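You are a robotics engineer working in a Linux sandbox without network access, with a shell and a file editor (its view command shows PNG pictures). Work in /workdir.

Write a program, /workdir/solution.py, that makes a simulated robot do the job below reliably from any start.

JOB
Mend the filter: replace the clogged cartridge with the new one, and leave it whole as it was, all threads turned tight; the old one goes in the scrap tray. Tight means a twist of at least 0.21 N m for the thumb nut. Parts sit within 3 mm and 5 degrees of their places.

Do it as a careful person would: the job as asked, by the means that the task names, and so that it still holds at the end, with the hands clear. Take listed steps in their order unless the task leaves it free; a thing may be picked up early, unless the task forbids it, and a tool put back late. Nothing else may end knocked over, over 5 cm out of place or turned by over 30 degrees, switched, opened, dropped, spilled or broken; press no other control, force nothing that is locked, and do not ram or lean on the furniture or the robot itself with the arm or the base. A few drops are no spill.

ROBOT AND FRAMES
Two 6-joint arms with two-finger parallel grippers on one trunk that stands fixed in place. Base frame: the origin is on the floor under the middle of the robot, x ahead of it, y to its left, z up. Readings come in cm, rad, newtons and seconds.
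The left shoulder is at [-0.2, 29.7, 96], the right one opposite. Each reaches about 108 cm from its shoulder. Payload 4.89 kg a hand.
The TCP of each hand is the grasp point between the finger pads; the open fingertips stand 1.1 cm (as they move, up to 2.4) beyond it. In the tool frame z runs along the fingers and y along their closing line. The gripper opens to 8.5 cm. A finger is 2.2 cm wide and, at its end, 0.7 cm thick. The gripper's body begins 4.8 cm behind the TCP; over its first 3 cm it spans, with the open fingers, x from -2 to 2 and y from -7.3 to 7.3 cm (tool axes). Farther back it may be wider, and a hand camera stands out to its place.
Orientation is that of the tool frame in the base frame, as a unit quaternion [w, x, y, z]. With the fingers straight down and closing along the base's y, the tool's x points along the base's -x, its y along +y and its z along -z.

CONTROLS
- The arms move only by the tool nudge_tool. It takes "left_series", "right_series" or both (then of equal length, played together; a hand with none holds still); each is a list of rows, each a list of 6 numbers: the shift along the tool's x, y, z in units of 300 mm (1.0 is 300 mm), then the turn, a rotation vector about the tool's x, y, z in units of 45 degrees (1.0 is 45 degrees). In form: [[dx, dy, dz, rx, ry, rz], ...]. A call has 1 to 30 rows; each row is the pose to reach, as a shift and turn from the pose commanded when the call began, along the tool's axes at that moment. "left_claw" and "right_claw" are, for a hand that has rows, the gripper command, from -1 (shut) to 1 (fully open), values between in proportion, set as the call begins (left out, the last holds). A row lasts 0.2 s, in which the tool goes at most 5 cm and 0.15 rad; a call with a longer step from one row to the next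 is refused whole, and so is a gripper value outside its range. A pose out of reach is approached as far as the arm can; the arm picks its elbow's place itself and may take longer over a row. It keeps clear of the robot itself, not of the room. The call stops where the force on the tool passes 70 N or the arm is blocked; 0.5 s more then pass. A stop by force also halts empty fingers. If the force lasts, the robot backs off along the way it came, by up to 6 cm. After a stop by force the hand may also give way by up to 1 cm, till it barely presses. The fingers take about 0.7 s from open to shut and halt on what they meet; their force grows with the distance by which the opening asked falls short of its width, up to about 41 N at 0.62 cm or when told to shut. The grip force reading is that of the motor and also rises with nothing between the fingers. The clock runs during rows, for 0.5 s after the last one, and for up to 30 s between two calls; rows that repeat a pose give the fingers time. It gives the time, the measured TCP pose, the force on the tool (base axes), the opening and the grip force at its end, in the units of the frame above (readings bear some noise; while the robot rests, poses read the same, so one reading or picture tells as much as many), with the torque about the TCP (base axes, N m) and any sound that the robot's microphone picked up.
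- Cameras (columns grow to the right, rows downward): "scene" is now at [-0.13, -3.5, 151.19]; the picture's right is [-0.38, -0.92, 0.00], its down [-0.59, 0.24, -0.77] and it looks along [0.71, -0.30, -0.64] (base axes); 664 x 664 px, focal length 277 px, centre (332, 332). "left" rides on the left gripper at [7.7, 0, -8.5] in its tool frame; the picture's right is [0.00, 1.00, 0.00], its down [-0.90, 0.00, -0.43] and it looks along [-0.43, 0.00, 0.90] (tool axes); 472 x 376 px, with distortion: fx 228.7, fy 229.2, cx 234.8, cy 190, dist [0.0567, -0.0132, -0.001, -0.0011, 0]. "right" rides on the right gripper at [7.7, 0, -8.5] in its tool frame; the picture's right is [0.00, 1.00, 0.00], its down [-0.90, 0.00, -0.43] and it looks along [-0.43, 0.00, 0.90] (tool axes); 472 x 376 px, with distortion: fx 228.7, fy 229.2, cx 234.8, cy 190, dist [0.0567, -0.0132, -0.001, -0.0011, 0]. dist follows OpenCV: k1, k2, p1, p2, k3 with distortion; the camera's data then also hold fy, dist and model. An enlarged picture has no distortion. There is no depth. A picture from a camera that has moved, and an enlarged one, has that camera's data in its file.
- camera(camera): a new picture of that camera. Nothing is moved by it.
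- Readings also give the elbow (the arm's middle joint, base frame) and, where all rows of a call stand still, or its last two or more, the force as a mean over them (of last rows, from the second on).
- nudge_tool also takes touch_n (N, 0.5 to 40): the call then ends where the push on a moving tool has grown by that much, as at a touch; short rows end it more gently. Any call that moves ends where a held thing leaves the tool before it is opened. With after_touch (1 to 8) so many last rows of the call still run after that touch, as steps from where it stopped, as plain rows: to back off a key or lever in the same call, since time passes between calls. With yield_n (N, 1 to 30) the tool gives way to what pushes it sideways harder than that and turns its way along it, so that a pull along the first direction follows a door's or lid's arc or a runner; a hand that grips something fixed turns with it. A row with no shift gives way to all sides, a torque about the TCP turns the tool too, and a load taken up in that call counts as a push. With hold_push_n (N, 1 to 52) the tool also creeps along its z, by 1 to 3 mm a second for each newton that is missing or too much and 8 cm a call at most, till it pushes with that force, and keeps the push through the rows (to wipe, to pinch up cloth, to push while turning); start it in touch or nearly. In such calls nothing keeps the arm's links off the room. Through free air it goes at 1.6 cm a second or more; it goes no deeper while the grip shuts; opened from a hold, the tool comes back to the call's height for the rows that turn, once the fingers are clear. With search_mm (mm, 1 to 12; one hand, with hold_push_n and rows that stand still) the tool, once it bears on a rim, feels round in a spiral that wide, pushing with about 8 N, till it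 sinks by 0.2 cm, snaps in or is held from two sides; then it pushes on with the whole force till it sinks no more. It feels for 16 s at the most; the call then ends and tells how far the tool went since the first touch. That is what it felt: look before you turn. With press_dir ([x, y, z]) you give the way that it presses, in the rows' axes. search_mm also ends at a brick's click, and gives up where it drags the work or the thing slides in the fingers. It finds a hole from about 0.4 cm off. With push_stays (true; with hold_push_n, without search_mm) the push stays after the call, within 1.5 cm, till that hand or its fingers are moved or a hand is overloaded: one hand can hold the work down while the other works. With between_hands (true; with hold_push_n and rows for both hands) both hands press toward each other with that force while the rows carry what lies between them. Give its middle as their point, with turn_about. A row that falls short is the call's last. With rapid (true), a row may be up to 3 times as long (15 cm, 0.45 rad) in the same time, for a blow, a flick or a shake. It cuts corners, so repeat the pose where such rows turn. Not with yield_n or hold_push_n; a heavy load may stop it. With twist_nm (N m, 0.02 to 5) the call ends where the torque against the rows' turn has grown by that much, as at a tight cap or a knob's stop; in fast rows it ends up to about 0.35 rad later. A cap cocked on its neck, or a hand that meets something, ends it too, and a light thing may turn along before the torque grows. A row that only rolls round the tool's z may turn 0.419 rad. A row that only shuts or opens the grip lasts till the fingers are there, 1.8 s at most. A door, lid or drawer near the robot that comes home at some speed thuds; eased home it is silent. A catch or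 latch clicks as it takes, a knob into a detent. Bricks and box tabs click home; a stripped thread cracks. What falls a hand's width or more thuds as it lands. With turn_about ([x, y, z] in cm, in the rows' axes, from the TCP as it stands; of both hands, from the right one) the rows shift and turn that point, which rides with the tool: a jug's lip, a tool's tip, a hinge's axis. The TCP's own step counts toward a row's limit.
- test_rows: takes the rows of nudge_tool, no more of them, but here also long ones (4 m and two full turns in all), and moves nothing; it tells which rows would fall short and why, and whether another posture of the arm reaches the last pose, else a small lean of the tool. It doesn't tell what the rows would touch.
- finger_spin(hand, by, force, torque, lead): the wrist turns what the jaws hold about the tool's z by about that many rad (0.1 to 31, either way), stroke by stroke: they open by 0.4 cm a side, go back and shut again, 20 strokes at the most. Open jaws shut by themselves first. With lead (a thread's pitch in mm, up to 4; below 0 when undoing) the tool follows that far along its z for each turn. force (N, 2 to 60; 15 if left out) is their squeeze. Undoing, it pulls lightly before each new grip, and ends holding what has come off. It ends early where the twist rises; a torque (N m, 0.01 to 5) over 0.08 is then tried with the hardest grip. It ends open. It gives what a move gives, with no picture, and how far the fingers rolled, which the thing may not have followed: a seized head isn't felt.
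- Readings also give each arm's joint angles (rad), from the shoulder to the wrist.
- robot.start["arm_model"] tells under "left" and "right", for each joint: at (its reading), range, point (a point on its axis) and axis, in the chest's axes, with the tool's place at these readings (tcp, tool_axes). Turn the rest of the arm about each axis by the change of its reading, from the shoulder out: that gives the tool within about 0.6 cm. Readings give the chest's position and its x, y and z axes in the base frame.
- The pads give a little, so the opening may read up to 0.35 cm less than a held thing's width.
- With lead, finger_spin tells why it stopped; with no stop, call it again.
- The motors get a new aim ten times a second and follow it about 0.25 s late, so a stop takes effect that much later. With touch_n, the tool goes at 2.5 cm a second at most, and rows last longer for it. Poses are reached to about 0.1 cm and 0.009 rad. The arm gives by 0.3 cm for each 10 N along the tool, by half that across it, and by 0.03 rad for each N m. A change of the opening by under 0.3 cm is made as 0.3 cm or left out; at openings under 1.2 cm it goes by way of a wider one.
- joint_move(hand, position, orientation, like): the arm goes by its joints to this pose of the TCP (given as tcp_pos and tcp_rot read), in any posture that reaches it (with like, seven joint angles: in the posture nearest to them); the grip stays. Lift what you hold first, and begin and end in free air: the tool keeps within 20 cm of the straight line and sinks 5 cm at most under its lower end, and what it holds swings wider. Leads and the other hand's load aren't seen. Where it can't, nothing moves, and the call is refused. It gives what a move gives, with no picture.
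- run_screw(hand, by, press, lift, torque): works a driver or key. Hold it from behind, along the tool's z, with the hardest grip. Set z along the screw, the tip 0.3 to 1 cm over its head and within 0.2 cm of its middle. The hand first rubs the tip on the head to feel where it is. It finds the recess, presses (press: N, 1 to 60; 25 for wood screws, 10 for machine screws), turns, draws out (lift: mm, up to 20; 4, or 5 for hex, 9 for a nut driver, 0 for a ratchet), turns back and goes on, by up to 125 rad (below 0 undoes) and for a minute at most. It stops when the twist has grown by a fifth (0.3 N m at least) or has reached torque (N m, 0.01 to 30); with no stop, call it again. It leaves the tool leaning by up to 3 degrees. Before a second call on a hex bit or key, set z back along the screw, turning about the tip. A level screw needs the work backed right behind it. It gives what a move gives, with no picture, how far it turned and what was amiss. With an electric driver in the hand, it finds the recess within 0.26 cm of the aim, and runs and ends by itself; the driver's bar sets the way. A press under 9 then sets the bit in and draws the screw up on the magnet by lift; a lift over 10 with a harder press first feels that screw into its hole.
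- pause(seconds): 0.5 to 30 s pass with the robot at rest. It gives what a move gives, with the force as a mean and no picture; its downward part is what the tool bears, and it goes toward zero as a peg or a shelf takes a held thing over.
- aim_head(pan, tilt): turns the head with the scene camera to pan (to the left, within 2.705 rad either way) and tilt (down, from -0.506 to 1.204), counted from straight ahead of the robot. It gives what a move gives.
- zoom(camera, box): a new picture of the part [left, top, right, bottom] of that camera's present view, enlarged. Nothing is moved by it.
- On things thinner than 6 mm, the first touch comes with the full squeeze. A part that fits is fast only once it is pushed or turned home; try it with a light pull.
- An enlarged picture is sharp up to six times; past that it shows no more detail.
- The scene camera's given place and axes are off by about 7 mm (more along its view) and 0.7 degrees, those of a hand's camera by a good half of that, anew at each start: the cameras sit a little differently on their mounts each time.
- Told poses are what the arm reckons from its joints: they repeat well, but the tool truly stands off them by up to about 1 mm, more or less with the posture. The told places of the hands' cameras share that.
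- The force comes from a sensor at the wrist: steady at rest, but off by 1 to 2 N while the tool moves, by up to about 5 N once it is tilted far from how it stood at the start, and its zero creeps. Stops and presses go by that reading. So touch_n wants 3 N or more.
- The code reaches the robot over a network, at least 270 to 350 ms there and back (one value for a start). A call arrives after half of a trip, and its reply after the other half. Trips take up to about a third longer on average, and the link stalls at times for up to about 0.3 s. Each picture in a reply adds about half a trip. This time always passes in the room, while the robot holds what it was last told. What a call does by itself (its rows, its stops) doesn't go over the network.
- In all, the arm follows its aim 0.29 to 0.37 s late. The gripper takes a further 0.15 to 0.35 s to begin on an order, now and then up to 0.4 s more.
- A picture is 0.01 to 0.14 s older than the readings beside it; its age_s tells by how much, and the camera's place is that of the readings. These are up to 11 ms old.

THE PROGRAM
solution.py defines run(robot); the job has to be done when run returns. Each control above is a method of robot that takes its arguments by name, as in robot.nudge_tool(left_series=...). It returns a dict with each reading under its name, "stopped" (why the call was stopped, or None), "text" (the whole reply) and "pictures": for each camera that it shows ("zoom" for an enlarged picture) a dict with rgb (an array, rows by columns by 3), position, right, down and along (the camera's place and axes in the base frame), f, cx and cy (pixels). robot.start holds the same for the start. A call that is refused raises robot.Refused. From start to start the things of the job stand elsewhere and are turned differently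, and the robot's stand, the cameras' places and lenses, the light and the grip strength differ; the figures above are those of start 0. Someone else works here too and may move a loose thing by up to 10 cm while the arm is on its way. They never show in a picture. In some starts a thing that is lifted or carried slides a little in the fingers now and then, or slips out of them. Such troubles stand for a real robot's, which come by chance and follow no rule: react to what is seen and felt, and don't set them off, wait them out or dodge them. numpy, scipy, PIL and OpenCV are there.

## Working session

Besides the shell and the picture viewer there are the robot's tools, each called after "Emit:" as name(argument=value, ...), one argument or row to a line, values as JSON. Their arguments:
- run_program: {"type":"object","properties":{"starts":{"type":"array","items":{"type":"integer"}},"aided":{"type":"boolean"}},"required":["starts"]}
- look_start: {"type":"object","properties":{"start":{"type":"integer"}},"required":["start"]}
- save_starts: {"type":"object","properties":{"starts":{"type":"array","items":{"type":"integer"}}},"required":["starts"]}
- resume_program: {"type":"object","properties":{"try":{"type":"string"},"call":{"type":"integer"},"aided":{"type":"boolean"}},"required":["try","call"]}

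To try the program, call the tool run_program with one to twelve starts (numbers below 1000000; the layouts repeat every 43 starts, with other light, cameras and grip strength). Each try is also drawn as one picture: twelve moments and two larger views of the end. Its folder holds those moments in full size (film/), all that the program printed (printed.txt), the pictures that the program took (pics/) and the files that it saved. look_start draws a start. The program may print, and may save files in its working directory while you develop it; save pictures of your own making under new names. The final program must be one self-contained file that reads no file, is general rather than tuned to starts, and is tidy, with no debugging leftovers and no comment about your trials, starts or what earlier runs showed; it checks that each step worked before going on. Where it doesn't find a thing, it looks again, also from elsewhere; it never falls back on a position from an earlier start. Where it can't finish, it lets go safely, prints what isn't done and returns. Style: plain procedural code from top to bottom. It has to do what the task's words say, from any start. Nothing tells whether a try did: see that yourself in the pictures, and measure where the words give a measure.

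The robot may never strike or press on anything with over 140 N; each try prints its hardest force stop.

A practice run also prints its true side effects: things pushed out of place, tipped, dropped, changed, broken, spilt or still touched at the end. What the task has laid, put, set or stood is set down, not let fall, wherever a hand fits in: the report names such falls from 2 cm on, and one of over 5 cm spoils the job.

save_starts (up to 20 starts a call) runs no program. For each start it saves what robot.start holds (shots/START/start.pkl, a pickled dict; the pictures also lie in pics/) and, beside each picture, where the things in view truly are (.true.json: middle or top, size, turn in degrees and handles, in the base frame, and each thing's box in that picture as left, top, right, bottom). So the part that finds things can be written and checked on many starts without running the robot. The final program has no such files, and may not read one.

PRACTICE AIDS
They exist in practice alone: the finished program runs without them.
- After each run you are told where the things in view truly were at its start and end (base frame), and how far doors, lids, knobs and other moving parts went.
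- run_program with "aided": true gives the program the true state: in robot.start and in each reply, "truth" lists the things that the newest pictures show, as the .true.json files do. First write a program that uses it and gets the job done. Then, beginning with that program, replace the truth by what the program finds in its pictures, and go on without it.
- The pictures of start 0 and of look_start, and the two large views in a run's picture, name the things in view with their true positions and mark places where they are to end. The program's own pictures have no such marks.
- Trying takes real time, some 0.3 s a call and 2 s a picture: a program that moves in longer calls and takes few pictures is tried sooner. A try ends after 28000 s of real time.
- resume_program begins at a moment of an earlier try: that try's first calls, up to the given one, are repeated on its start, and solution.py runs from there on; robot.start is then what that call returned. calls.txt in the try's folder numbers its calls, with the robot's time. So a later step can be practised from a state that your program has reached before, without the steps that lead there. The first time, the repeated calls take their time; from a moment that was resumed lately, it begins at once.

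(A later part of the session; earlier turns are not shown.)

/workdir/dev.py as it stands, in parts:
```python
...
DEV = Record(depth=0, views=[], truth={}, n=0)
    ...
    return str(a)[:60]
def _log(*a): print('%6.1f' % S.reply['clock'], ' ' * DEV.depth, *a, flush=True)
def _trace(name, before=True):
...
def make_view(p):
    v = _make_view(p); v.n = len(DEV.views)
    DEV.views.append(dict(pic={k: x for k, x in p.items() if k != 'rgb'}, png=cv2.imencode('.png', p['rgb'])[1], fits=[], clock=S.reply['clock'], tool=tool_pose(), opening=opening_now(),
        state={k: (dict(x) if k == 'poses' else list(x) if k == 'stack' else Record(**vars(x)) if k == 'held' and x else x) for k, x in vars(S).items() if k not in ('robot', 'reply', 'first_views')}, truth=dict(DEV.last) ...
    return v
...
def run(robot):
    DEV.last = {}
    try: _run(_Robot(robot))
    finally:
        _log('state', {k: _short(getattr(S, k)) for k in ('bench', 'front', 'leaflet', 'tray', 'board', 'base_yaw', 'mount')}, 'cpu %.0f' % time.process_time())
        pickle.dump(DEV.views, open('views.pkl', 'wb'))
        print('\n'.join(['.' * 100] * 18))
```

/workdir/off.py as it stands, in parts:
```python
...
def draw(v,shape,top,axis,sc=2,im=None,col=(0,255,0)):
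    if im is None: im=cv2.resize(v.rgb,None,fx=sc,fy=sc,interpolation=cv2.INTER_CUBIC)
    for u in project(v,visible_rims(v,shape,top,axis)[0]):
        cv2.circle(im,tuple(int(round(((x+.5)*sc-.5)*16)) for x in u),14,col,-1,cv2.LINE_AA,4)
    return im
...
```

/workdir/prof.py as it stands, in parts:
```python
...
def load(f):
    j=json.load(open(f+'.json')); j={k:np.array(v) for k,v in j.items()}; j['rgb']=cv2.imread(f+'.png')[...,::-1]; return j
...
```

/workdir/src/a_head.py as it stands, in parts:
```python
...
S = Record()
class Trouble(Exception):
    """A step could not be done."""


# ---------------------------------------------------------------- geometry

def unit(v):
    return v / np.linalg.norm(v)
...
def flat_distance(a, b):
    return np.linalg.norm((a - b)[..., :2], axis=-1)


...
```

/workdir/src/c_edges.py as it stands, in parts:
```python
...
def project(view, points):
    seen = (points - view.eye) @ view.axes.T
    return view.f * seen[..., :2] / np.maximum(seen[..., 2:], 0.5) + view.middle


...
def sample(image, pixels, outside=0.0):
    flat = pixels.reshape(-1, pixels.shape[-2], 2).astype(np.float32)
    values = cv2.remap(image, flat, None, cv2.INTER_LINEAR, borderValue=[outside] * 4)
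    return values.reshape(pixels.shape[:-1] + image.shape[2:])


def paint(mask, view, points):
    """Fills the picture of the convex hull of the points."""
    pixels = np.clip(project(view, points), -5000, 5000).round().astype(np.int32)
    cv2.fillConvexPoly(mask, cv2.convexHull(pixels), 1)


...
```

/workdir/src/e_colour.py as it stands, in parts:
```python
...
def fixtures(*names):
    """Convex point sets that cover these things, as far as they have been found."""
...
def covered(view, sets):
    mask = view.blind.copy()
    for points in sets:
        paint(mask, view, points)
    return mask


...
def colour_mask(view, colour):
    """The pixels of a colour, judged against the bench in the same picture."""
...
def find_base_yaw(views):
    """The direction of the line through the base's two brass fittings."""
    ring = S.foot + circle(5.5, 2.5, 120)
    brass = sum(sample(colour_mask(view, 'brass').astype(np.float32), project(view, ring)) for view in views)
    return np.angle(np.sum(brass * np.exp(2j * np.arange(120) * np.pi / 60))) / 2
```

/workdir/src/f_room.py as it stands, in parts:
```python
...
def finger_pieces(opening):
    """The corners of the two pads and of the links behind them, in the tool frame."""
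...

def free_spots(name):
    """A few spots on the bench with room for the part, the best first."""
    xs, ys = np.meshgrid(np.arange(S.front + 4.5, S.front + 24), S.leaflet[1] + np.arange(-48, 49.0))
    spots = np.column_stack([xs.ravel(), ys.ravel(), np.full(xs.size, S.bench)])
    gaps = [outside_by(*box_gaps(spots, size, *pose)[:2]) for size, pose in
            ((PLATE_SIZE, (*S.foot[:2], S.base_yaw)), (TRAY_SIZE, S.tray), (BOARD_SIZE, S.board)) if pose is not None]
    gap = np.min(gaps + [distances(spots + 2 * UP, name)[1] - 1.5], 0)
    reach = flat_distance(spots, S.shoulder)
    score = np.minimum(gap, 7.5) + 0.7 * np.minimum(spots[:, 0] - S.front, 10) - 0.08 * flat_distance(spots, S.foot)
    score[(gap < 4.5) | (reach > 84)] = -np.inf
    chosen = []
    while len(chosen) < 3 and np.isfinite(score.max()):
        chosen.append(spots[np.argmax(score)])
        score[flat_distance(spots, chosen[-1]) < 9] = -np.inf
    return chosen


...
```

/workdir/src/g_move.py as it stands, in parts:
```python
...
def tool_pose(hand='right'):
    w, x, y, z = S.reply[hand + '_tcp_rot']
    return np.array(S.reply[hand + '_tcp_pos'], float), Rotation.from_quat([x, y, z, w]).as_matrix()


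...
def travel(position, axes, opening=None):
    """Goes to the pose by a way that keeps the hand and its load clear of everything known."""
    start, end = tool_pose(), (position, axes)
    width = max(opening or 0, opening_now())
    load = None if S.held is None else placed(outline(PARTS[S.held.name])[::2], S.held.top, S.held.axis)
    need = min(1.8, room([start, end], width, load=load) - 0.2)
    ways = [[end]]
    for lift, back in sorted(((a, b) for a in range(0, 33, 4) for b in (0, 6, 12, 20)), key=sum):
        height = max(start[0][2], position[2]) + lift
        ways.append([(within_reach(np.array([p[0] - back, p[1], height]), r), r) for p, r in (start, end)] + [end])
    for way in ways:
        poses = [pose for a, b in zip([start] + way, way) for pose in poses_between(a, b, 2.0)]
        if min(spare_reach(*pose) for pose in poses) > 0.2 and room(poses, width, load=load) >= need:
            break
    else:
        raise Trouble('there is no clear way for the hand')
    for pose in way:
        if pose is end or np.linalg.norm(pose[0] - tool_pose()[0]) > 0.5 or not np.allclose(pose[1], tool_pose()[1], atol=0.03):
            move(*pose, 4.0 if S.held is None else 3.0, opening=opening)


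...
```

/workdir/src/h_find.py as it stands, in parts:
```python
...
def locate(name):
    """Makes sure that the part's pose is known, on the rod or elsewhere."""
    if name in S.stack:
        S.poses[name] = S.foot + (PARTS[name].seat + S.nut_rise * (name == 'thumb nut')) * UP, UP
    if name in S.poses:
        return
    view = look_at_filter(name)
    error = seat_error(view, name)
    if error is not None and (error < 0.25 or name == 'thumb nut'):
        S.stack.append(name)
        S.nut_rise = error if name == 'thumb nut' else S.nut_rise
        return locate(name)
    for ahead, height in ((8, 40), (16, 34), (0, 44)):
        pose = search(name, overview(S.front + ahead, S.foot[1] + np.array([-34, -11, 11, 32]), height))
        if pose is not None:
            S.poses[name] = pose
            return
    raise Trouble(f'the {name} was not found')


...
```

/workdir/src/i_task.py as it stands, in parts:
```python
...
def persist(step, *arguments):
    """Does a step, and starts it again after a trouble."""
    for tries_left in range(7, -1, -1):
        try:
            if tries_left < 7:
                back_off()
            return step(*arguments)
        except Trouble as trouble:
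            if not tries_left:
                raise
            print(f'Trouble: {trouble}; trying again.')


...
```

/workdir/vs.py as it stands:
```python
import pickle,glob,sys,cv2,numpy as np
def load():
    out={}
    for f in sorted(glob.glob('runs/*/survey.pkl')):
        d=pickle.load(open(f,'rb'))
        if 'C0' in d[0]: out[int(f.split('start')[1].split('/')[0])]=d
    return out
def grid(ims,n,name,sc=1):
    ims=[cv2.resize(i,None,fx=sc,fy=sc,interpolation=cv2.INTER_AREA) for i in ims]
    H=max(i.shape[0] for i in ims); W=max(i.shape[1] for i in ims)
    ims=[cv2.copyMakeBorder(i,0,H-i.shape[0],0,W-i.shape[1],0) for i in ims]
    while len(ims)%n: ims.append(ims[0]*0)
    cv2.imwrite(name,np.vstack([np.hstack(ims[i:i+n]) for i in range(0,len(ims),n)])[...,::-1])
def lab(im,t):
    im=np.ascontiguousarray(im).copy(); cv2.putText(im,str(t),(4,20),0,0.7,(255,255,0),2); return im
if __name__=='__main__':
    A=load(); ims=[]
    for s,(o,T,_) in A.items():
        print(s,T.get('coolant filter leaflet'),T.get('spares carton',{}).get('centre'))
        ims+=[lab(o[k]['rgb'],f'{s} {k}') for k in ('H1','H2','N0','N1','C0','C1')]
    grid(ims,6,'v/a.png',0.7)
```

```bash
cd /workdir && python - <<'E'
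p='dev.py'; s=open(p).read()
s=s.replace("\n        print('\\n'.join(['.' * 100] * 18))","")
s=s.replace("def _log(*a): print('%6.1f' % S.reply['clock'], ' ' * DEV.depth, *a, flush=True)","_print = print; _LOG = open('log.txt', 'w')\ndef _log(*a): _print('%6.1f' % S.reply['clock'], ' ' * DEV.depth, *a, flush=True, file=_LOG)\ndef print(*a): _print(*a); _log('PRINT', *a)")
open(p,'w').write(s)
E
cut -c1-200 runs/022_start0/printed.txt | sed -n '45,200p' | grep -v '^\.\.\.'
```

```text
 226.1    = plan_transfer seal ring {hand={grip={name=seal ring top=[0.05 0.   1.64] axis=[-0.34  0.   -0.94] width=3.80} spin=0.00 opening=6.00 cost=1.95} end=([ 79.9  -26.78  86.  ],[0. 0. 1.]) cost
 226.1    > take seal ring {grip={name=seal ring top=[0.05 0.   1.64] axis=[-0.34  0.   -0.94] width=3.80} spin=0.00 opening=6.00 cost=1.95} ([ 79.9  -26.78  86.  ],[0. 0. 1.])
 232.4     filter view17 True [ 79.89 -26.75  74.  ] d [-0.01  0.03] share 0.75 true [79.9, -26.8, 81.7] tilt 0
 238.3     send 12 {'touch_n': 6} [ 79.05 -26.75  88.32] F [1.34 0.32 0.35] Tz 0.01 w 6.05 
 240.1     send 4 {'touch_n': 6} [ 79.35 -26.77  87.55] F [1.68 0.13 0.06] Tz 0.01 w 6.05 
 242.7     > lift_off_rod
 246.9      send 16 {'touch_n': 12} [ 79.37 -26.77  94.26] F [ 1.22 -0.01 -0.16] Tz 0.02 w 3.67 
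 246.9    > set_down ([ 86.31 -64.25  74.  ],[ 79.31 -70.25  74.  ],[ 80.31 -79.25  74.  ])
 246.9     hold view18 seal ring [ 0.02 -0.04  1.72] d [-0.01 -0.04  0.05] tilt [-19.8    0.19] d0.1 share 0.84 w 3.67 [ 79.94 -26.81  91.94] true [79.9, -26.8, 92.0] tilt 0
 254.2     hold view19 seal ring [ 0.04 -0.02  1.69] d [ 0.02  0.02 -0.02] tilt [-19.79   0.15] d0.0 share 0.88 w 3.67 [ 86.27 -64.28  78.72] true [86.3, -64.3, 78.8] tilt 0
 257.9     send 11 {'touch_n': 4} [ 85.82 -64.04  77.7 ] F [ 2.19 -0.35  0.09] Tz -0.01 w 3.67 
 260.7     send 15 {'touch_n': 3.5} [ 85.78 -64.09  77.  ] F [1.1 0.2 0.7] Tz -0.01 w 3.67 ['stopped in row 10 the force on the tool changed by as much a']
 266.3   = transfer True 1.7s
 266.3  > find_tray
 271.1   = fit_box brass [85.52  4.52  1.21] 0.1s
 271.1  > transfer old cartridge ([85.52  4.52 74.4 ],[84.22  3.76 74.4 ])
 271.1   = plan_transfer old cartridge {hand={grip={name=old cartridge top=[0.   0.   0.55] axis=[ 0.  0. -1.] width=4.80} spin=0.00 opening=7.00 cost=1.05} end=([ 79.89 -26.75  84.6 ],[0. 0. 1.]) cos
 271.1   > take old cartridge {grip={name=old cartridge top=[0.   0.   0.55] axis=[ 0.  0. -1.] width=4.80} spin=0.00 opening=7.00 cost=1.05} ([ 79.89 -26.75  84.6 ],[0. 0. 1.])
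 274.6    filter view21 True [ 79.91 -26.74  74.  ] d [0.02 0.01] share 0.74 true [79.9, -26.8, 81.7] tilt 0
 281.8    send 17 {'touch_n': 6} [ 79.85 -26.75  85.98] F [-0.55  0.09  0.29] Tz 0.0 w 7.04 
 283.6    send 4 {'touch_n': 6} [ 79.94 -26.77  85.14] F [-0.08  0.35  0.17] Tz 0.01 w 7.04 
 285.7    > lift_off_rod
 292.4     send 22 {'touch_n': 12} [ 79.92 -26.8   98.4 ] F [-0.55  0.06 -1.06] Tz -0.02 w 4.64 
 292.4   > set_down ([85.52  4.52 74.4 ],[84.22  3.76 74.4 ])
 292.4    hold view22 old cartridge [-0.06 -0.04  0.72] d [-0.09 -0.04  0.16] tilt [ 0.25 -0.42] d0.4 share 0.76 w 4.64 [ 79.99 -26.84  94.38] true [79.9, -26.9, 94.5] tilt 0
 298.9    hold view23 old cartridge [ 0.   -0.08  0.7 ] d [ 0.06 -0.04 -0.02] tilt [ 0.18 -0.36] d0.1 share 0.78 w 4.64 [84.24  3.77 81.72] true [84.2, 3.7, 81.9] tilt 0
 302.6    send 11 {'touch_n': 4} [84.17  3.8  82.4 ] F [-0.44 -0.16 -0.61] Tz -0.02 w 4.64 
 305.6    send 15 {'touch_n': 3.5} [84.21  3.82 81.58] F [-0.2  0.4  0.1] Tz -0.01 w 4.64 ['stopped in row 11 the force on the tool changed by as much a']
 311.7  = transfer True 0.6s
 311.7  > find_tray
 314.1   = fit_box brass [85.51  4.59  1.21] 0.1s
 314.1  > look_closely old cartridge [84.25  3.74 78.  ]
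 319.1   = fit_part old cartridge ([84.21  3.7  80.99],[-0.01 -0.    1.  ]) 0.2s
 319.1  = look_closely ([84.21  3.7  80.99],[-0.01 -0.    1.  ]) 0.3s
 319.1  > mount new cartridge
 319.1   > stand_ready new cartridge
 319.1   > take new cartridge {grip={name=new cartridge top=[0.   0.   0.55] axis=[ 0.  0. -1.] width=4.80} spin=-0.26 opening=7.00 cost=0.02} ([ 78.14 -55.82  81.81],[-0. -0.  1.])
 326.4    = colour_share new cartridge 1.0 0.0s
 332.2    send 11 {'touch_n': 6} [ 78.13 -55.9   83.15] F [0.   0.05 0.15] Tz 0.0 w 7.04 
 333.9    send 4 {'touch_n': 6} [ 78.1  -55.89  82.33] F [-0.59 -0.61  0.08] Tz 0.03 w 7.04 
 339.2    send 11 {'touch_n': 10} [ 78.12 -55.87  86.34] F [-0.07 -0.43 -0.67] Tz -0.02 w 4.68 
 339.2   > lower_onto_rod
 342.4    filter view28 True [ 79.91 -26.77  74.  ] d [ 0.   -0.03] share 0.77 true [79.9, -26.8, 81.7] tilt 0
 342.4    hold view29 new cartridge [-0.05 -0.05  0.62] d [-0.06 -0.05  0.06] tilt [-0.32 -0.26] d0.3 share 0.68 w 4.68 [ 80.   -34.83  94.79] true [80.0, -34.8, 94.9] tilt 0
 346.0    hold view30 new cartridge [-0.06 -0.05  0.66] d [-0.01  0.01  0.04] tilt [-0.3  -0.34] d0.1 share 0.68 w 4.68 [ 79.86 -26.76  94.58] true [79.8, -26.8, 94.7] tilt 0
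 348.8    send 6 {'touch_n': 5} [ 79.91 -26.77  97.52] F [-0.06 -0.05 -0.11] Tz 0.02 w 4.68 
 350.8    send 5 {'touch_n': 5} [ 79.86 -26.63  96.91] F [-0.6  -0.31 -0.25] Tz -0.01 w 4.68 
 356.5    send 22 {'touch_n': 5} [ 79.83 -26.73  86.06] F [-0.39  0.02 -0.38] Tz -0.01 w 4.68 
 359.6    send 13 {'touch_n': 4} [ 79.83 -26.73  85.17] F [ 0.2  0.2 -0.5] Tz -0.02 w 4.68 ['stopped in row 11 the force on the tool changed by as much a']
 365.3   filter view31 True [ 79.85 -26.76  74.  ] d [-0.06  0.01] share 0.68 true [79.9, -26.8, 81.7] tilt 0
 365.3   = colour_share new cartridge 1.0 0.0s
 365.3   = seat_error new cartridge 0.05 0.1s
 365.3  > mount seal ring
 365.3   > stand_ready seal ring
 365.3   > take seal ring {grip={name=seal ring top=[0.   0.   1.15] axis=[ 0.  0. -1.] width=3.80} spin=-0.52 opening=6.00 cost=1.30} ([ 86.3  -64.25  75.4 ],[0. 0. 1.])
 369.8    = colour_share seal ring 1.0 0.0s
 375.7    send 11 {'touch_n': 6} [ 86.35 -64.25  77.3 ] F [-0.11  0.    0.29] Tz 0.01 w 6.05 
 377.4    send 4 {'touch_n': 6} [ 86.35 -64.28  76.62] F [-0.04 -0.19  0.37] Tz 0.01 w 6.05 
 382.6    send 11 {'touch_n': 10} [ 86.31 -64.3   80.57] F [ 0.17  0.03 -0.53] Tz -0.01 w 3.8 
 382.6   > lower_onto_rod
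 386.4    filter view33 True [ 79.88 -26.77  74.  ] d [ 0.03 -0.01] share 0.70 true [79.9, -26.8, 81.7] tilt 0
 386.4    hold view34 seal ring [-0.03 -0.05  1.25] d [-0.03 -0.05  0.02] tilt [ 0.36 -0.14] d0.2 share 0.87 w 3.80 [ 79.81 -34.77  92.1 ] true [79.8, -34.8, 92.1] tilt 0
 389.7    hold view35 seal ring [-0.03 -0.04  1.26] d [-0.    0.01  0.02] tilt [ 0.64 -0.15] d0.3 share 0.87 w 3.80 [ 79.87 -26.76  92.03] true [79.9, -26.8, 92.1] tilt 0
 392.5    send 6 {'touch_n': 5} [ 79.87 -26.73  92.93] F [-0.02 -0.3   0.04] Tz -0.02 w 3.8 
 394.4    send 5 {'touch_n': 5} [ 79.87 -26.73  92.3 ] F [-0.51  0.03 -0.09] Tz -0.01 w 3.8 
 398.8    send 17 {'touch_n': 5} [ 79.9  -26.76  88.06] F [ 0.01 -0.16  0.39] Tz -0.01 w 3.8 
 401.9    send 13 {'touch_n': 4} [ 79.89 -26.75  87.22] F [0.  0.  1.2] Tz -0.01 w 3.8 ['stopped in row 11 the force on the tool changed by as much a']
 407.3   filter view36 True [ 79.86 -26.75  74.  ] d [-0.02  0.02] share 0.70 true [79.9, -26.8, 81.7] tilt 0
 407.3   = colour_share seal ring 0.875 0.0s
 407.3   = seat_error seal ring 0.02 0.1s
 407.3  > mount bowl
 407.3   > stand_ready bowl
 407.3   > take bowl {grip={name=bowl top=[0.  0.  1.1] axis=[ 0.  0. -1.] width=3.20} spin=0.26 opening=5.40 cost=0.01} ([ 77.35 -11.29  84.1 ],[0. 0. 1.])
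 410.5    = colour_share bowl 1.0 0.0s
 416.4    send 11 {'touch_n': 6} [ 77.32 -11.26  85.97] F [-0.14 -0.03  0.32] Tz -0.02 w 5.44 
 418.2    send 4 {'touch_n': 6} [ 77.33 -11.25  85.18] F [-0.21 -0.26  0.28] Tz -0.01 w 5.44 
 424.2    send 11 {'touch_n': 10} [ 77.38 -11.28  89.2 ] F [-0.18  0.12 -0.89] Tz -0.02 w 3.08 
 424.2   > lower_onto_rod
 426.8    filter view38 True [ 79.85 -26.75  74.  ] d [-0.01 -0.  ] share 0.68 true [79.9, -26.8, 81.7] tilt 0
 426.8    hold view39 bowl [ 0.01 -0.05  1.09] d [ 0.01 -0.05  0.01] tilt [-0.54  0.02] d0.1 share 0.80 w 3.08 [ 79.89 -18.74  96.54] true [79.9, -18.7, 96.6] tilt 0
 430.4    hold view40 bowl [ 0.01 -0.05  1.09] d [ 0.01 -0.   -0.  ] tilt [-0.41 -0.08] d0.2 share 0.79 w 3.08 [ 79.87 -26.76  96.35] true [79.9, -26.8, 96.4] tilt 0
 433.2    send 6 {'touch_n': 5} [ 79.81 -26.67 101.5 ] F [ 0.2  -0.14 -1.16] Tz 0.0 w 3.08 
 435.1    send 5 {'touch_n': 5} [ 79.91 -26.7  100.8 ] F [ 0.37  0.08 -1.21] Tz 0.0 w 3.08 
 440.5    send 22 {'touch_n': 5} [ 79.88 -26.7   93.1 ] F [ 0.18  0.   -1.  ] Tz -0.02 w 3.08 
 442.5    send 5 {'touch_n': 5} [ 79.87 -26.69  92.51] F [-0.12 -0.42 -0.68] Tz 0.0 w 3.08 
 445.6    send 11 {'touch_n': 5} [ 79.88 -26.68  89.97] F [ 0.03  0.08 -1.1 ] Tz 0.0 w 3.08 
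 448.6    send 13 {'touch_n': 4} [ 79.87 -26.71  89.19] F [ 0.  -0.1  1.1] Tz 0.0 w 3.08 ['stopped in row 10 the force on the tool changed by as much a']
 454.4   filter view41 True [ 79.86 -26.76  74.  ] d [ 0.01 -0.01] share 0.71 true [79.9, -26.8, 81.7] tilt 0
 454.4   = colour_share bowl 1.0 0.0s
 454.4   = seat_error bowl -0.00 0.1s
 454.4  > tighten
 454.4   > mount thumb nut
 454.4    > stand_ready thumb nut
 454.4    > take thumb nut {grip={name=thumb nut top=[0.  0.  0.9] axis=[ 0.  0. -1.] width=3.20} spin=-0.26 opening=5.40 cost=0.84} ([ 79.33 -42.23  75.8 ],[0. 0. 1.])
 459.6     = colour_share thumb nut 1.0 0.0s
 465.6     send 11 {'touch_n': 6} [ 79.25 -42.17  77.5 ] F [-0.03 -0.83  0.23] Tz 0.02 w 5.44 
 467.4     send 4 {'touch_n': 6} [ 79.3  -42.2   76.75] F [ 0.02 -0.41  0.06] Tz 0.01 w 5.44 
 472.7     send 11 {'touch_n': 10} [ 79.32 -42.19  80.69] F [ 0.02 -0.48 -1.09] Tz -0.01 w 3.2 
 472.7    > lower_onto_rod
 475.3     filter view43 True [ 79.89 -26.75  74.  ] d [0.03 0.01] share 0.72 true [79.9, -26.8, 81.7] tilt 0
 475.3     hold view44 thumb nut [-0.03 -0.04  1.06] d [-0.09 -0.04  0.1 ] tilt [0.74 0.1 ] d0.5 share 0.92 w 3.20 [ 79.89 -34.76  92.35] true [79.8, -34.8, 92.5] tilt 1
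 478.9     hold view45 thumb nut [ 0.02 -0.06  1.03] d [ 0.05 -0.02 -0.03] tilt [0.56 0.16] d0.2 share 0.91 w 3.20 [ 79.9  -26.77  92.17] true [79.9, -26.8, 92.3] tilt 1
 481.7     send 6 {'touch_n': 5} [ 79.82 -26.69  93.18] F [-0.08 -0.21 -0.64] Tz 0.0 w 3.2 
 483.6     send 5 {'touch_n': 5} [ 79.94 -26.72  92.38] F [-0.53 -0.09 -0.76] Tz -0.02 w 3.2 
 486.2     send 13 {'touch_n': 4} [ 79.96 -26.73  91.63] F [-0.2 -0.3 -0.4] Tz 0.0 w 3.2 ['stopped in row 9 the force on the tool changed by as much as']
 492.2    filter view46 True [ 79.86 -26.72  74.  ] d [-0.03  0.03] share 0.53 true [79.9, -26.8, 81.7] tilt 0
 492.2    = colour_share thumb nut 1.0 0.0s
 492.2    = seat_error thumb nut 0.84 0.1s
 494.4   filter view47 True [ 79.85 -26.74  74.  ] d [-0.01 -0.02] share 0.54 true [79.9, -26.8, 81.7] tilt 0
 501.1   send 10 {'touch_n': 6} [ 79.85 -26.76  92.39] F [-0.16  0.08  0.34] Tz 0.0 w 5.04 
 502.9   send 4 {'touch_n': 6} [ 79.9  -26.7   91.45] F [ 0.12 -0.44  0.7 ] Tz 0.0 w 5.04 
 511.2   send 16 {'twist_nm': 0.12} [ 79.9  -26.74  91.35] F [-0.15 -0.1   0.21] Tz -0.03 w 3.11 
 523.6   send 16 {'twist_nm': 0.12} [ 79.84 -26.76  91.3 ] F [0.14 0.15 0.18] Tz -0.01 w 3.2 
 536.1   send 16 {'twist_nm': 0.12} [ 79.84 -26.75  91.2 ] F [0.13 0.12 0.1 ] Tz 0.01 w 3.17 
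 550.8   send 16 {'twist_nm': 0.12} [ 79.84 -26.74  91.08] F [ 0.13 -0.33 -0.35] Tz -0.02 w 3.08 
 563.6   send 16 {'twist_nm': 0.12} [ 79.87 -26.74  90.93] F [-0.04 -0.42  0.09] Tz -0.02 w 3.17 
 576.5   send 16 {'twist_nm': 0.12} [ 79.86 -26.74  90.85] F [-0.07  0.08 -0.42] Tz -0.02 w 3.2 
 588.4   send 16 {'twist_nm': 0.12} [ 79.87 -26.75  90.79] F [ 1.4  0.1 -0.5] Tz -0.16 w 3.08 ['stopped in row 13 the torque grew by the amount asked; the c']
 588.4   > final_twist
 631.9   = final_twist 0.30 0.1s
 640.4   = colour_share thumb nut 1.0 0.0s
 640.4   = seat_error thumb nut 0.11 0.1s
The thumb nut is tight at 0.30 N m.
The filter is mended.
 640.4  > withdraw
 640.4   > back_off
 645.4  state {'bench': '74.00', 'front': '65.81', 'leaflet': '[ 88.46 -32.25   0.01]', 'tray': '[85.51  4.59  1.21]', 'board': '[ 73.93 -57.55  -0.01]', 'base_yaw': '1.09', 'mount': '[ 0.28  0.05 -0.
```

```bash
cd /workdir && cut -c1-260 runs/022_start2/printed.txt | head -50
```

```text
   6.7  > survey
  16.0   > calibrate
  41.9    = fit_mount ([ 0.04 -0.33 -1.05 -0.    0.    0.  ],[ 83.98 -30.34  74.  ]) 0.9s
  52.7    send 22 {'touch_n': 3.5} [ 84.02 -30.31  92.29] F [-0.1  0.3  0.8] Tz -0.01 w 0.0 ['stopped in row 13 the force on the tool changed by as much a']
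  54.6    = fit_mount ([ 0.04 -0.31 -1.09 -0.    0.    0.  ],[ 83.99 -30.34  74.04]) 0.7s
  54.6   = fit_box brass [86.25  3.9   1.19] 0.1s
  54.6   = fit_box green [ 82.23 -53.45   1.76] 0.2s
  54.6  > search new cartridge (view0,view1,view2)
  54.6   > look_closely new cartridge [ 82.43 -63.94  76.54]
  63.4    = fit_part new cartridge ([ 81.36 -60.7   76.36],[-0.34  0.94  0.  ]) 0.3s
  63.4   = look_closely ([ 81.36 -60.7   76.36],[-0.34  0.94  0.  ]) 0.3s
  63.4  = search ([ 81.36 -60.7   76.36],[-0.34  0.94  0.  ]) 0.4s
  63.4  > stand_ready new cartridge
  63.4   > transfer new cartridge ([ 82.29 -14.34  74.04],[ 86.29 -65.34  74.04],[ 81.29 -73.34  74.04])
  63.4    = plan_transfer new cartridge {hand={grip={name=new cartridge top=[-1.15  0.    0.54] axis=[-0.77  0.   -0.64] width=4.80} spin=-3.14 opening=7.00 cost=0.81} end=([ 81.36 -60.7   76.36],[-0.34  0.94  0.  ]) cost=1.26} 0.8s
  63.4    > take new cartridge {grip={name=new cartridge top=[-1.15  0.    0.54] axis=[-0.77  0.   -0.64] width=4.80} spin=-3.14 opening=7.00 cost=0.81} ([ 81.36 -60.7   76.36],[-0.34  0.94  0.  ])
  69.7     = colour_share new cartridge 1.0 0.0s
  75.6     send 11 {'touch_n': 6} [ 81.36 -60.61  78.16] F [ 1.93 -0.76 -0.29] Tz -0.09 w 7.03 
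  77.6     send 4 {'touch_n': 6} [ 81.57 -61.15  77.48] F [ 1.61 -0.68 -0.37] Tz -0.08 w 7.03 
  83.1     send 11 {'touch_n': 10} [ 81.56 -61.15  81.48] F [ 1.64 -1.1  -1.17] Tz -0.07 w 4.64 
  83.1    > set_down ([ 82.29 -14.34  74.04],[ 86.29 -65.34  74.04],[ 81.29 -73.34  74.04])
  83.1     hold view12 new cartridge [-1.24  0.02  0.73] d [-0.09  0.02  0.18] tilt [-44.12  -0.1 ] d0.3 share 0.66 w 4.64 [ 82.49 -63.8   80.13] true [82.5, -63.8, 80.3] tilt 90
  85.6     send 5 {} [ 75.51 -61.18  88.03] F [ 0.58 -0.8  -0.59] Tz -0.13 w 2.35 ['stopped in row 5 the held thing left the tool; the commanded']
Trouble: the new cartridge slipped out of the fingers; trying again.
  85.6  > back_off
  87.9   send 3 {} [ 75.51 -61.18  88.04] F [ 1.8  -0.99 -0.93] Tz -0.09 w 3.89 ['heard: thud, thud, thud']
  91.6   send 13 {'touch_n': 15} [ 75.51 -61.16  93.32] F [ 1.53 -1.31 -0.68] Tz -0.07 w 3.89 
  91.6  > stand_ready new cartridge
  96.3   = seat_error new cartridge None 0.0s
 110.1   > search new cartridge (view14,view15,view16,view17)
 122.7   > search new cartridge (view18,view19,view20,view21)
 135.8   > search new cartridge (view22,view23,view24,view25)
Trouble: the new cartridge was not found; trying again.
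 135.8  > back_off
 138.1  > stand_ready new cartridge
 141.9   = seat_error new cartridge None 0.1s
 155.8   > search new cartridge (view27,view28,view29,view30)
 168.2   > search new cartridge (view31,view32,view33,view34)
 181.0   > search new cartridge (view35,view36,view37,view38)
Trouble: the new cartridge was not found; trying again.
 181.0  > back_off
 183.3  > stand_ready new cartridge
 187.1   = seat_error new cartridge None 0.1s
 200.8   > search new cartridge (view40,view41,view42,view43)
 213.5   > search new cartridge (view44,view45,view46,view47)
 226.7   > search new cartridge (view48,view49,view50,view51)
Trouble: the new cartridge was not found; trying again.
 226.7  > back_off
 229.0  > stand_ready new cartridge
 232.7   = seat_error new cartridge None 0.1s
```

View /workdir/runs/022_start2/film.png

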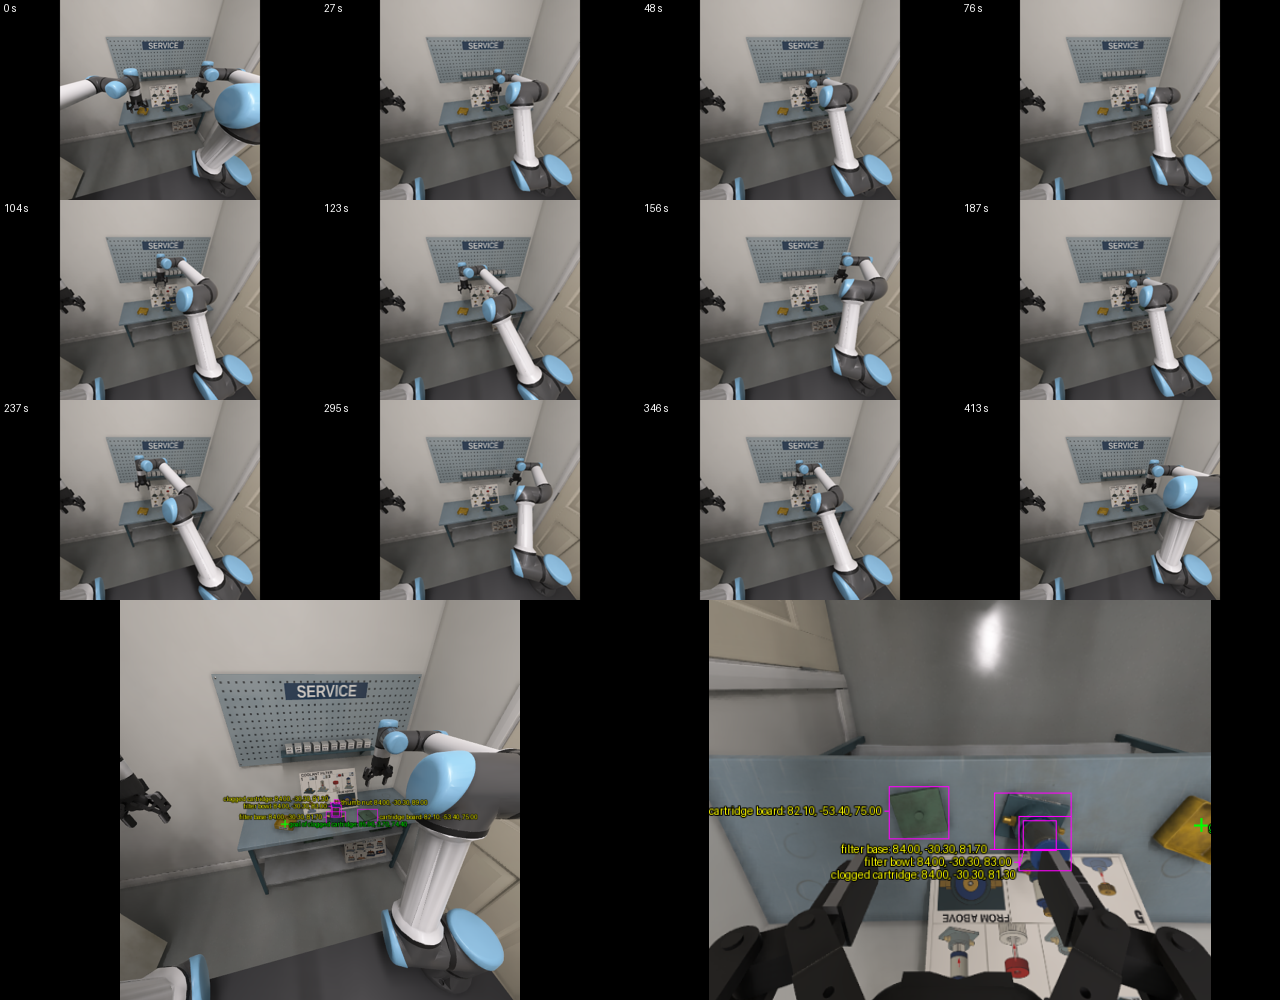

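```bash
cd /workdir && sed -n '18,34p' runs/022_start2/calls.txt | cut -c1-300; cat off.py | head -120
```

```text
18 37.0 s nudge_tool
19 37.4 s zoom
20 41.9 s nudge_tool
21 42.3 s zoom
22 47.6 s nudge_tool
23 49.3 s nudge_tool
24 52.7 s nudge_tool
25 54.6 s nudge_tool
26 60.5 s nudge_tool
27 60.9 s zoom
28 63.4 s nudge_tool
29 63.9 s zoom
30 69.7 s nudge_tool
31 70.1 s zoom
32 72.4 s nudge_tool
33 75.6 s nudge_tool
34 77.6 s nudge_tool
# offline helpers
import glob,pickle,cv2,numpy as np,json,types,sys
M=types.ModuleType('M')
exec(''.join(open(f).read() for f in sorted(glob.glob('/workdir/src/*.py'))),M.__dict__)
globals().update({k:v for k,v in M.__dict__.items() if not k.startswith('__')})
from vs import load, lab
from vs import grid as mont
np.set_printoptions(precision=2,suppress=True,linewidth=200)
S.mount=np.zeros(6); S.bench=74.0
def und(p):
    if 'dist' not in p: return p
    K=np.array([[p['f'],0,p['cx']],[0,p['fy'],p['cy']],[0,0,1]]); K2=K.copy(); K2[1,1]=p['f']
    q=dict(p); q['rgb']=cv2.undistort(p['rgb'],K,np.array(p['dist']),None,K2); del q['dist']; return q
def mk(p):
    d='dist' in p
    p=und(p); v=make_view(p); v.rgb=p['rgb']
    if d: v.blind[cv2.dilate((p['rgb'].max(2)==0).astype(np.uint8),np.ones((9,9)))>0]=1
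    return v
def file_view(f):
    p=json.load(open(f+'.json')); p['rgb']=cv2.imread(f+'.png')[...,::-1].copy(); return mk(p)
def draw(v,shape,top,axis,sc=2,im=None,col=(0,255,0)):
    if im is None: im=cv2.resize(v.rgb,None,fx=sc,fy=sc,interpolation=cv2.INTER_CUBIC)
    for u in project(v,visible_rims(v,shape,top,axis)[0]):
        cv2.circle(im,tuple(int(round(((x+.5)*sc-.5)*16)) for x in u),14,col,-1,cv2.LINE_AA,4)
    return im
def rimres(v,shape,top,axis,acc):
    # radial residual of each rim, near and far side
    for r,z in shape.rims:
        sh=Record(solids=shape.solids,rims=[(r,z)])
        p,t=visible_rims(v,sh,top,axis)
        if len(p)<3: continue
        u,n=image_normals(v,p,t); sc=v.f/np.median((p-v.eye)@v.axes[2])
        o,st=nearest_edges(v,u,n,max(0.05*sc,1.5))
        rad=np.cross(t,axis)
        dr=np.sum((project(v,p+.01*rad)-u)*n,1)/.01; dz=np.sum((project(v,p+.01*axis)-u)*n,1)/.01
        side=np.sum(rad*unit(v.eye-top-axis*((v.eye-top)@axis)),1)
        for i in range(len(p)): acc.setdefault((r,round(z,2)),[]).append((o[i]/dr[i],st[i],side[i],dz[i]/dr[i]))
def report(acc):
    for k,a in acc.items():
        a=np.array(a); s='%-14s n%5d '%(k,len(a))
        for nm,m in (('near',a[:,2]>.5),('side',abs(a[:,2])<=.5),('far',a[:,2]<-.5)):
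            g=m&(a[:,1]>.3)
            s+='| %s '%nm+('%3d%% %+.3f(%.3f) dz%+.1f'%(100*g.sum()/m.sum(),np.median(a[g,0]),np.median(abs(a[g,0]-np.median(a[g,0]))),np.median(a[g,3])) if g.sum()>2 else ' '*24)
        print(s)
def scan(items,r=None,z=None,rng=None,sector='near'):
    # mean edge strength along a path in the profile plane
    out=[]
    for v,top,axis in items:
        e=unit(v.eye-top-axis*((v.eye-top)@axis)); s=np.cross(axis,e)
        angs={'near':np.linspace(-.6,.6,25),'side':np.r_[np.linspace(1.3,1.9,12),-np.linspace(1.3,1.9,12)],'far':np.linspace(2.5,3.8,25)}[sector]
        d=np.cos(angs)[:,None]*e+np.sin(angs)[:,None]*s
        R=rng if r is None else np.full(len(rng),r); Z=rng if z is None else np.full(len(rng),z)
        P=top+d[:,None]*R[:,None]+Z[:,None]*axis
        t=sample(v.tones,project(v,P))
        out.append(np.linalg.norm(np.diff(t,axis=1),axis=2).mean(0))
    g=np.mean(out,0); mid=(rng[1:]+rng[:-1])/2
    print(sector,'r',r,'z',z,[(round(float(mid[i]),2),round(float(g[i])*100,1)) for i in range(1,len(g)-1) if g[i]>g[i-1] and g[i]>=g[i+1] and g[i]>1.3*np.median(g)])
def reset():
    S.mount=np.zeros(6); S.bench=74.0; S.foot=S.front=S.leaflet=S.tray=S.board=None; S.stack=['old cartridge','seal ring','bowl','thumb nut']
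reset()
def fingers(v,P,R=DOWN,w=8.5):
    for sg in (1,-1):
        pts=np.array([[x,sg*y,z] for x in (-1.3,1.3) for y,z in ((w/2-.1,1.2),(w/2+.9,1.2),(w/2-.1,-3),(w/2+1.8,-1.5))]+[[x,sg*y,z] for x in (-2,2) for y,z in ((w/2+3,-3),(7.3,-6),(1,-6))])
        paint(v.blind,v,pts@R.T+P)
    return v
```

```bash
cd /workdir && cat > dv.py <<'E'
# draw dev views: python dv.py run_folder out n1 n2 ...
import sys; from off import *
import __main__; __main__.Record=Record
def loadrun(d):
    return pickle.load(open(glob.glob(d+'*/views.pkl')[0] if not glob.glob(d+'/views.pkl') else d+'/views.pkl','rb'))
def view_of(e):
    for k,x in e['state'].items(): setattr(S,k,x)
    p=dict(e['pic']); p['rgb']=cv2.imdecode(e['png'],1); v=make_view(p); v.rgb=p['rgb']
    P,R=e['tool']
    for piece in finger_pieces(e['opening']): paint(v.blind,v,piece@R.T+P)
    return v
if __name__=='__main__':
    V=loadrun(sys.argv[1]); ims=[]
    for n in sys.argv[3:]:
        e=V[int(n)]; v=view_of(e); im=v.rgb.copy()
        cs=cv2.findContours(v.blind,cv2.RETR_LIST,cv2.CHAIN_APPROX_NONE)[0]; cv2.drawContours(im,cs,-1,(255,0,255),1)
        if e['fits']:
            sh,t,a,s=max(e['fits'],key=lambda f:f[3]); draw(v,Record(**sh),t,a,1,im)
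            cv2.putText(im,'%.2f'%s,(5,45),0,.7,(255,255,0),2)
        cv2.putText(im,'%s t%.0f'%(n,e['clock']),(5,20),0,.7,(255,255,0),2)
        ims.append(cv2.resize(im,(560,int(560*im.shape[0]/im.shape[1])),interpolation=cv2.INTER_AREA)[:446])
    h=max(i.shape[0] for i in ims); ims=[np.pad(i,((0,h-i.shape[0]),(0,0),(0,0))) for i in ims]
    c=min(len(ims),3 if len(ims)!=4 else 2)
    while len(ims)%c: ims.append(0*ims[0])
    cv2.imwrite(sys.argv[2],np.vstack([np.hstack(ims[i:i+c]) for i in range(0,len(ims),c)])[...,::-1])
E
python dv.py runs/022_start2 v/a.png 11 12; sed -n '35,42p' runs/022_start2/calls.txt
```

```text
35 79.9 s nudge_tool
36 83.1 s nudge_tool
37 83.7 s zoom
38 85.6 s nudge_tool
39 87.9 s nudge_tool
40 91.6 s nudge_tool
41 96.3 s nudge_tool
42 96.7 s zoom
```

View /workdir/v/a.png

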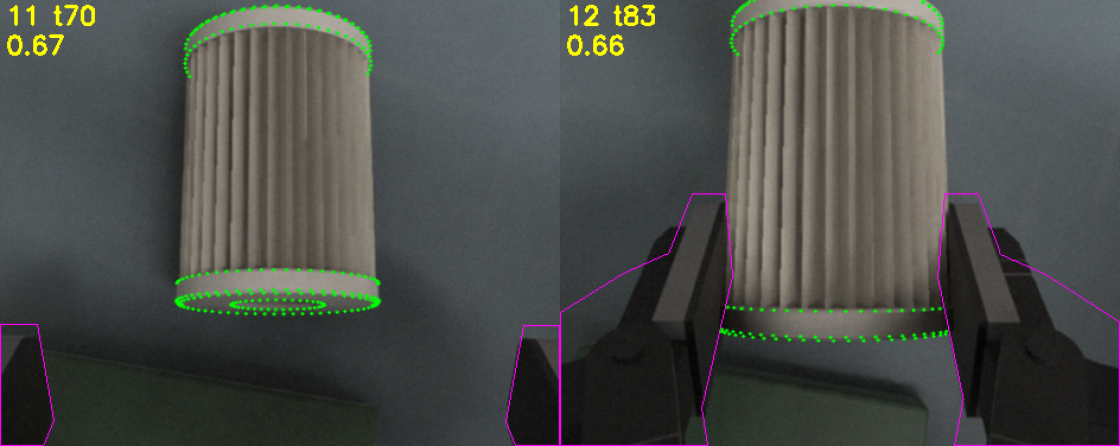

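```bash
cd /workdir && python - <<'E'
p='src/f_room.py'; s=open(p).read()
s=s.replace("""def free_spots(name):
    \"\"\"A few spots on the bench with room for the part, the best first.\"\"\"
""","""def free_spots(name):
    \"\"\"A few spots on the bench with room for the part, near where it is and away from the edge, the best first.\"\"\"
    here = S.poses[name][0] if name in S.poses else tool_pose()[0]
""")
s=s.replace("""    score = np.minimum(gap, 7.5) + 0.7 * np.minimum(spots[:, 0] - S.front, 10) - 0.08 * flat_distance(spots, S.foot)
""","""    score = np.minimum(gap, 7) + 0.7 * np.minimum(spots[:, 0] - S.front, 12) - 0.12 * flat_distance(spots, here)
""")
open(p,'w').write(s)
p='src/g_move.py'; s=open(p).read()
s=s.replace("""    for lift, back in sorted(((a, b) for a in range(0, 33, 4) for b in (0, 6, 12, 20)), key=sum):
""","""    for lift, back in sorted(((a, b) for a in range(0, 33, 2) for b in (0, 6, 12, 20)),
                             key=lambda way: way[0] + way[1] * (1 if S.held is None else 4)):
""")
open(p,'w').write(s)
p='src/e_colour.py'; s=open(p).read()
s=s.replace("""    brass = sum(sample(colour_mask(view, 'brass').astype(np.float32), project(view, ring)) for view in views)
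""","""    masks = [colour_mask(view, 'brass') & (covered(view, fixtures('stack', 'leaflet')) == 0) for view in views]
    brass = sum(sample(mask.astype(np.float32), project(view, ring)) for view, mask in zip(views, masks))
""")
open(p,'w').write(s)
p='src/i_task.py'; s=open(p).read()
s=s.replace("""        except Trouble as trouble:
            if not tries_left:
                raise
""","""        except Trouble as trouble:
            if not tries_left or isinstance(trouble, Missing):
                raise
""")
open(p,'w').write(s)
p='src/a_head.py'; s=open(p).read()
s=s.replace('''    """A step could not be done."""
''','''    """A step could not be done."""


class Missing(Trouble):
    """A thing was not found, wherever the robot looked."""
''')
open(p,'w').write(s)
p='src/h_find.py'; s=open(p).read()
s=s.replace("raise Trouble(f'the {name} was not found')","raise Missing(f'the {name} was not found')")
open(p,'w').write(s)
E
sh build.sh dev
```

```text
1479 solution.py
```

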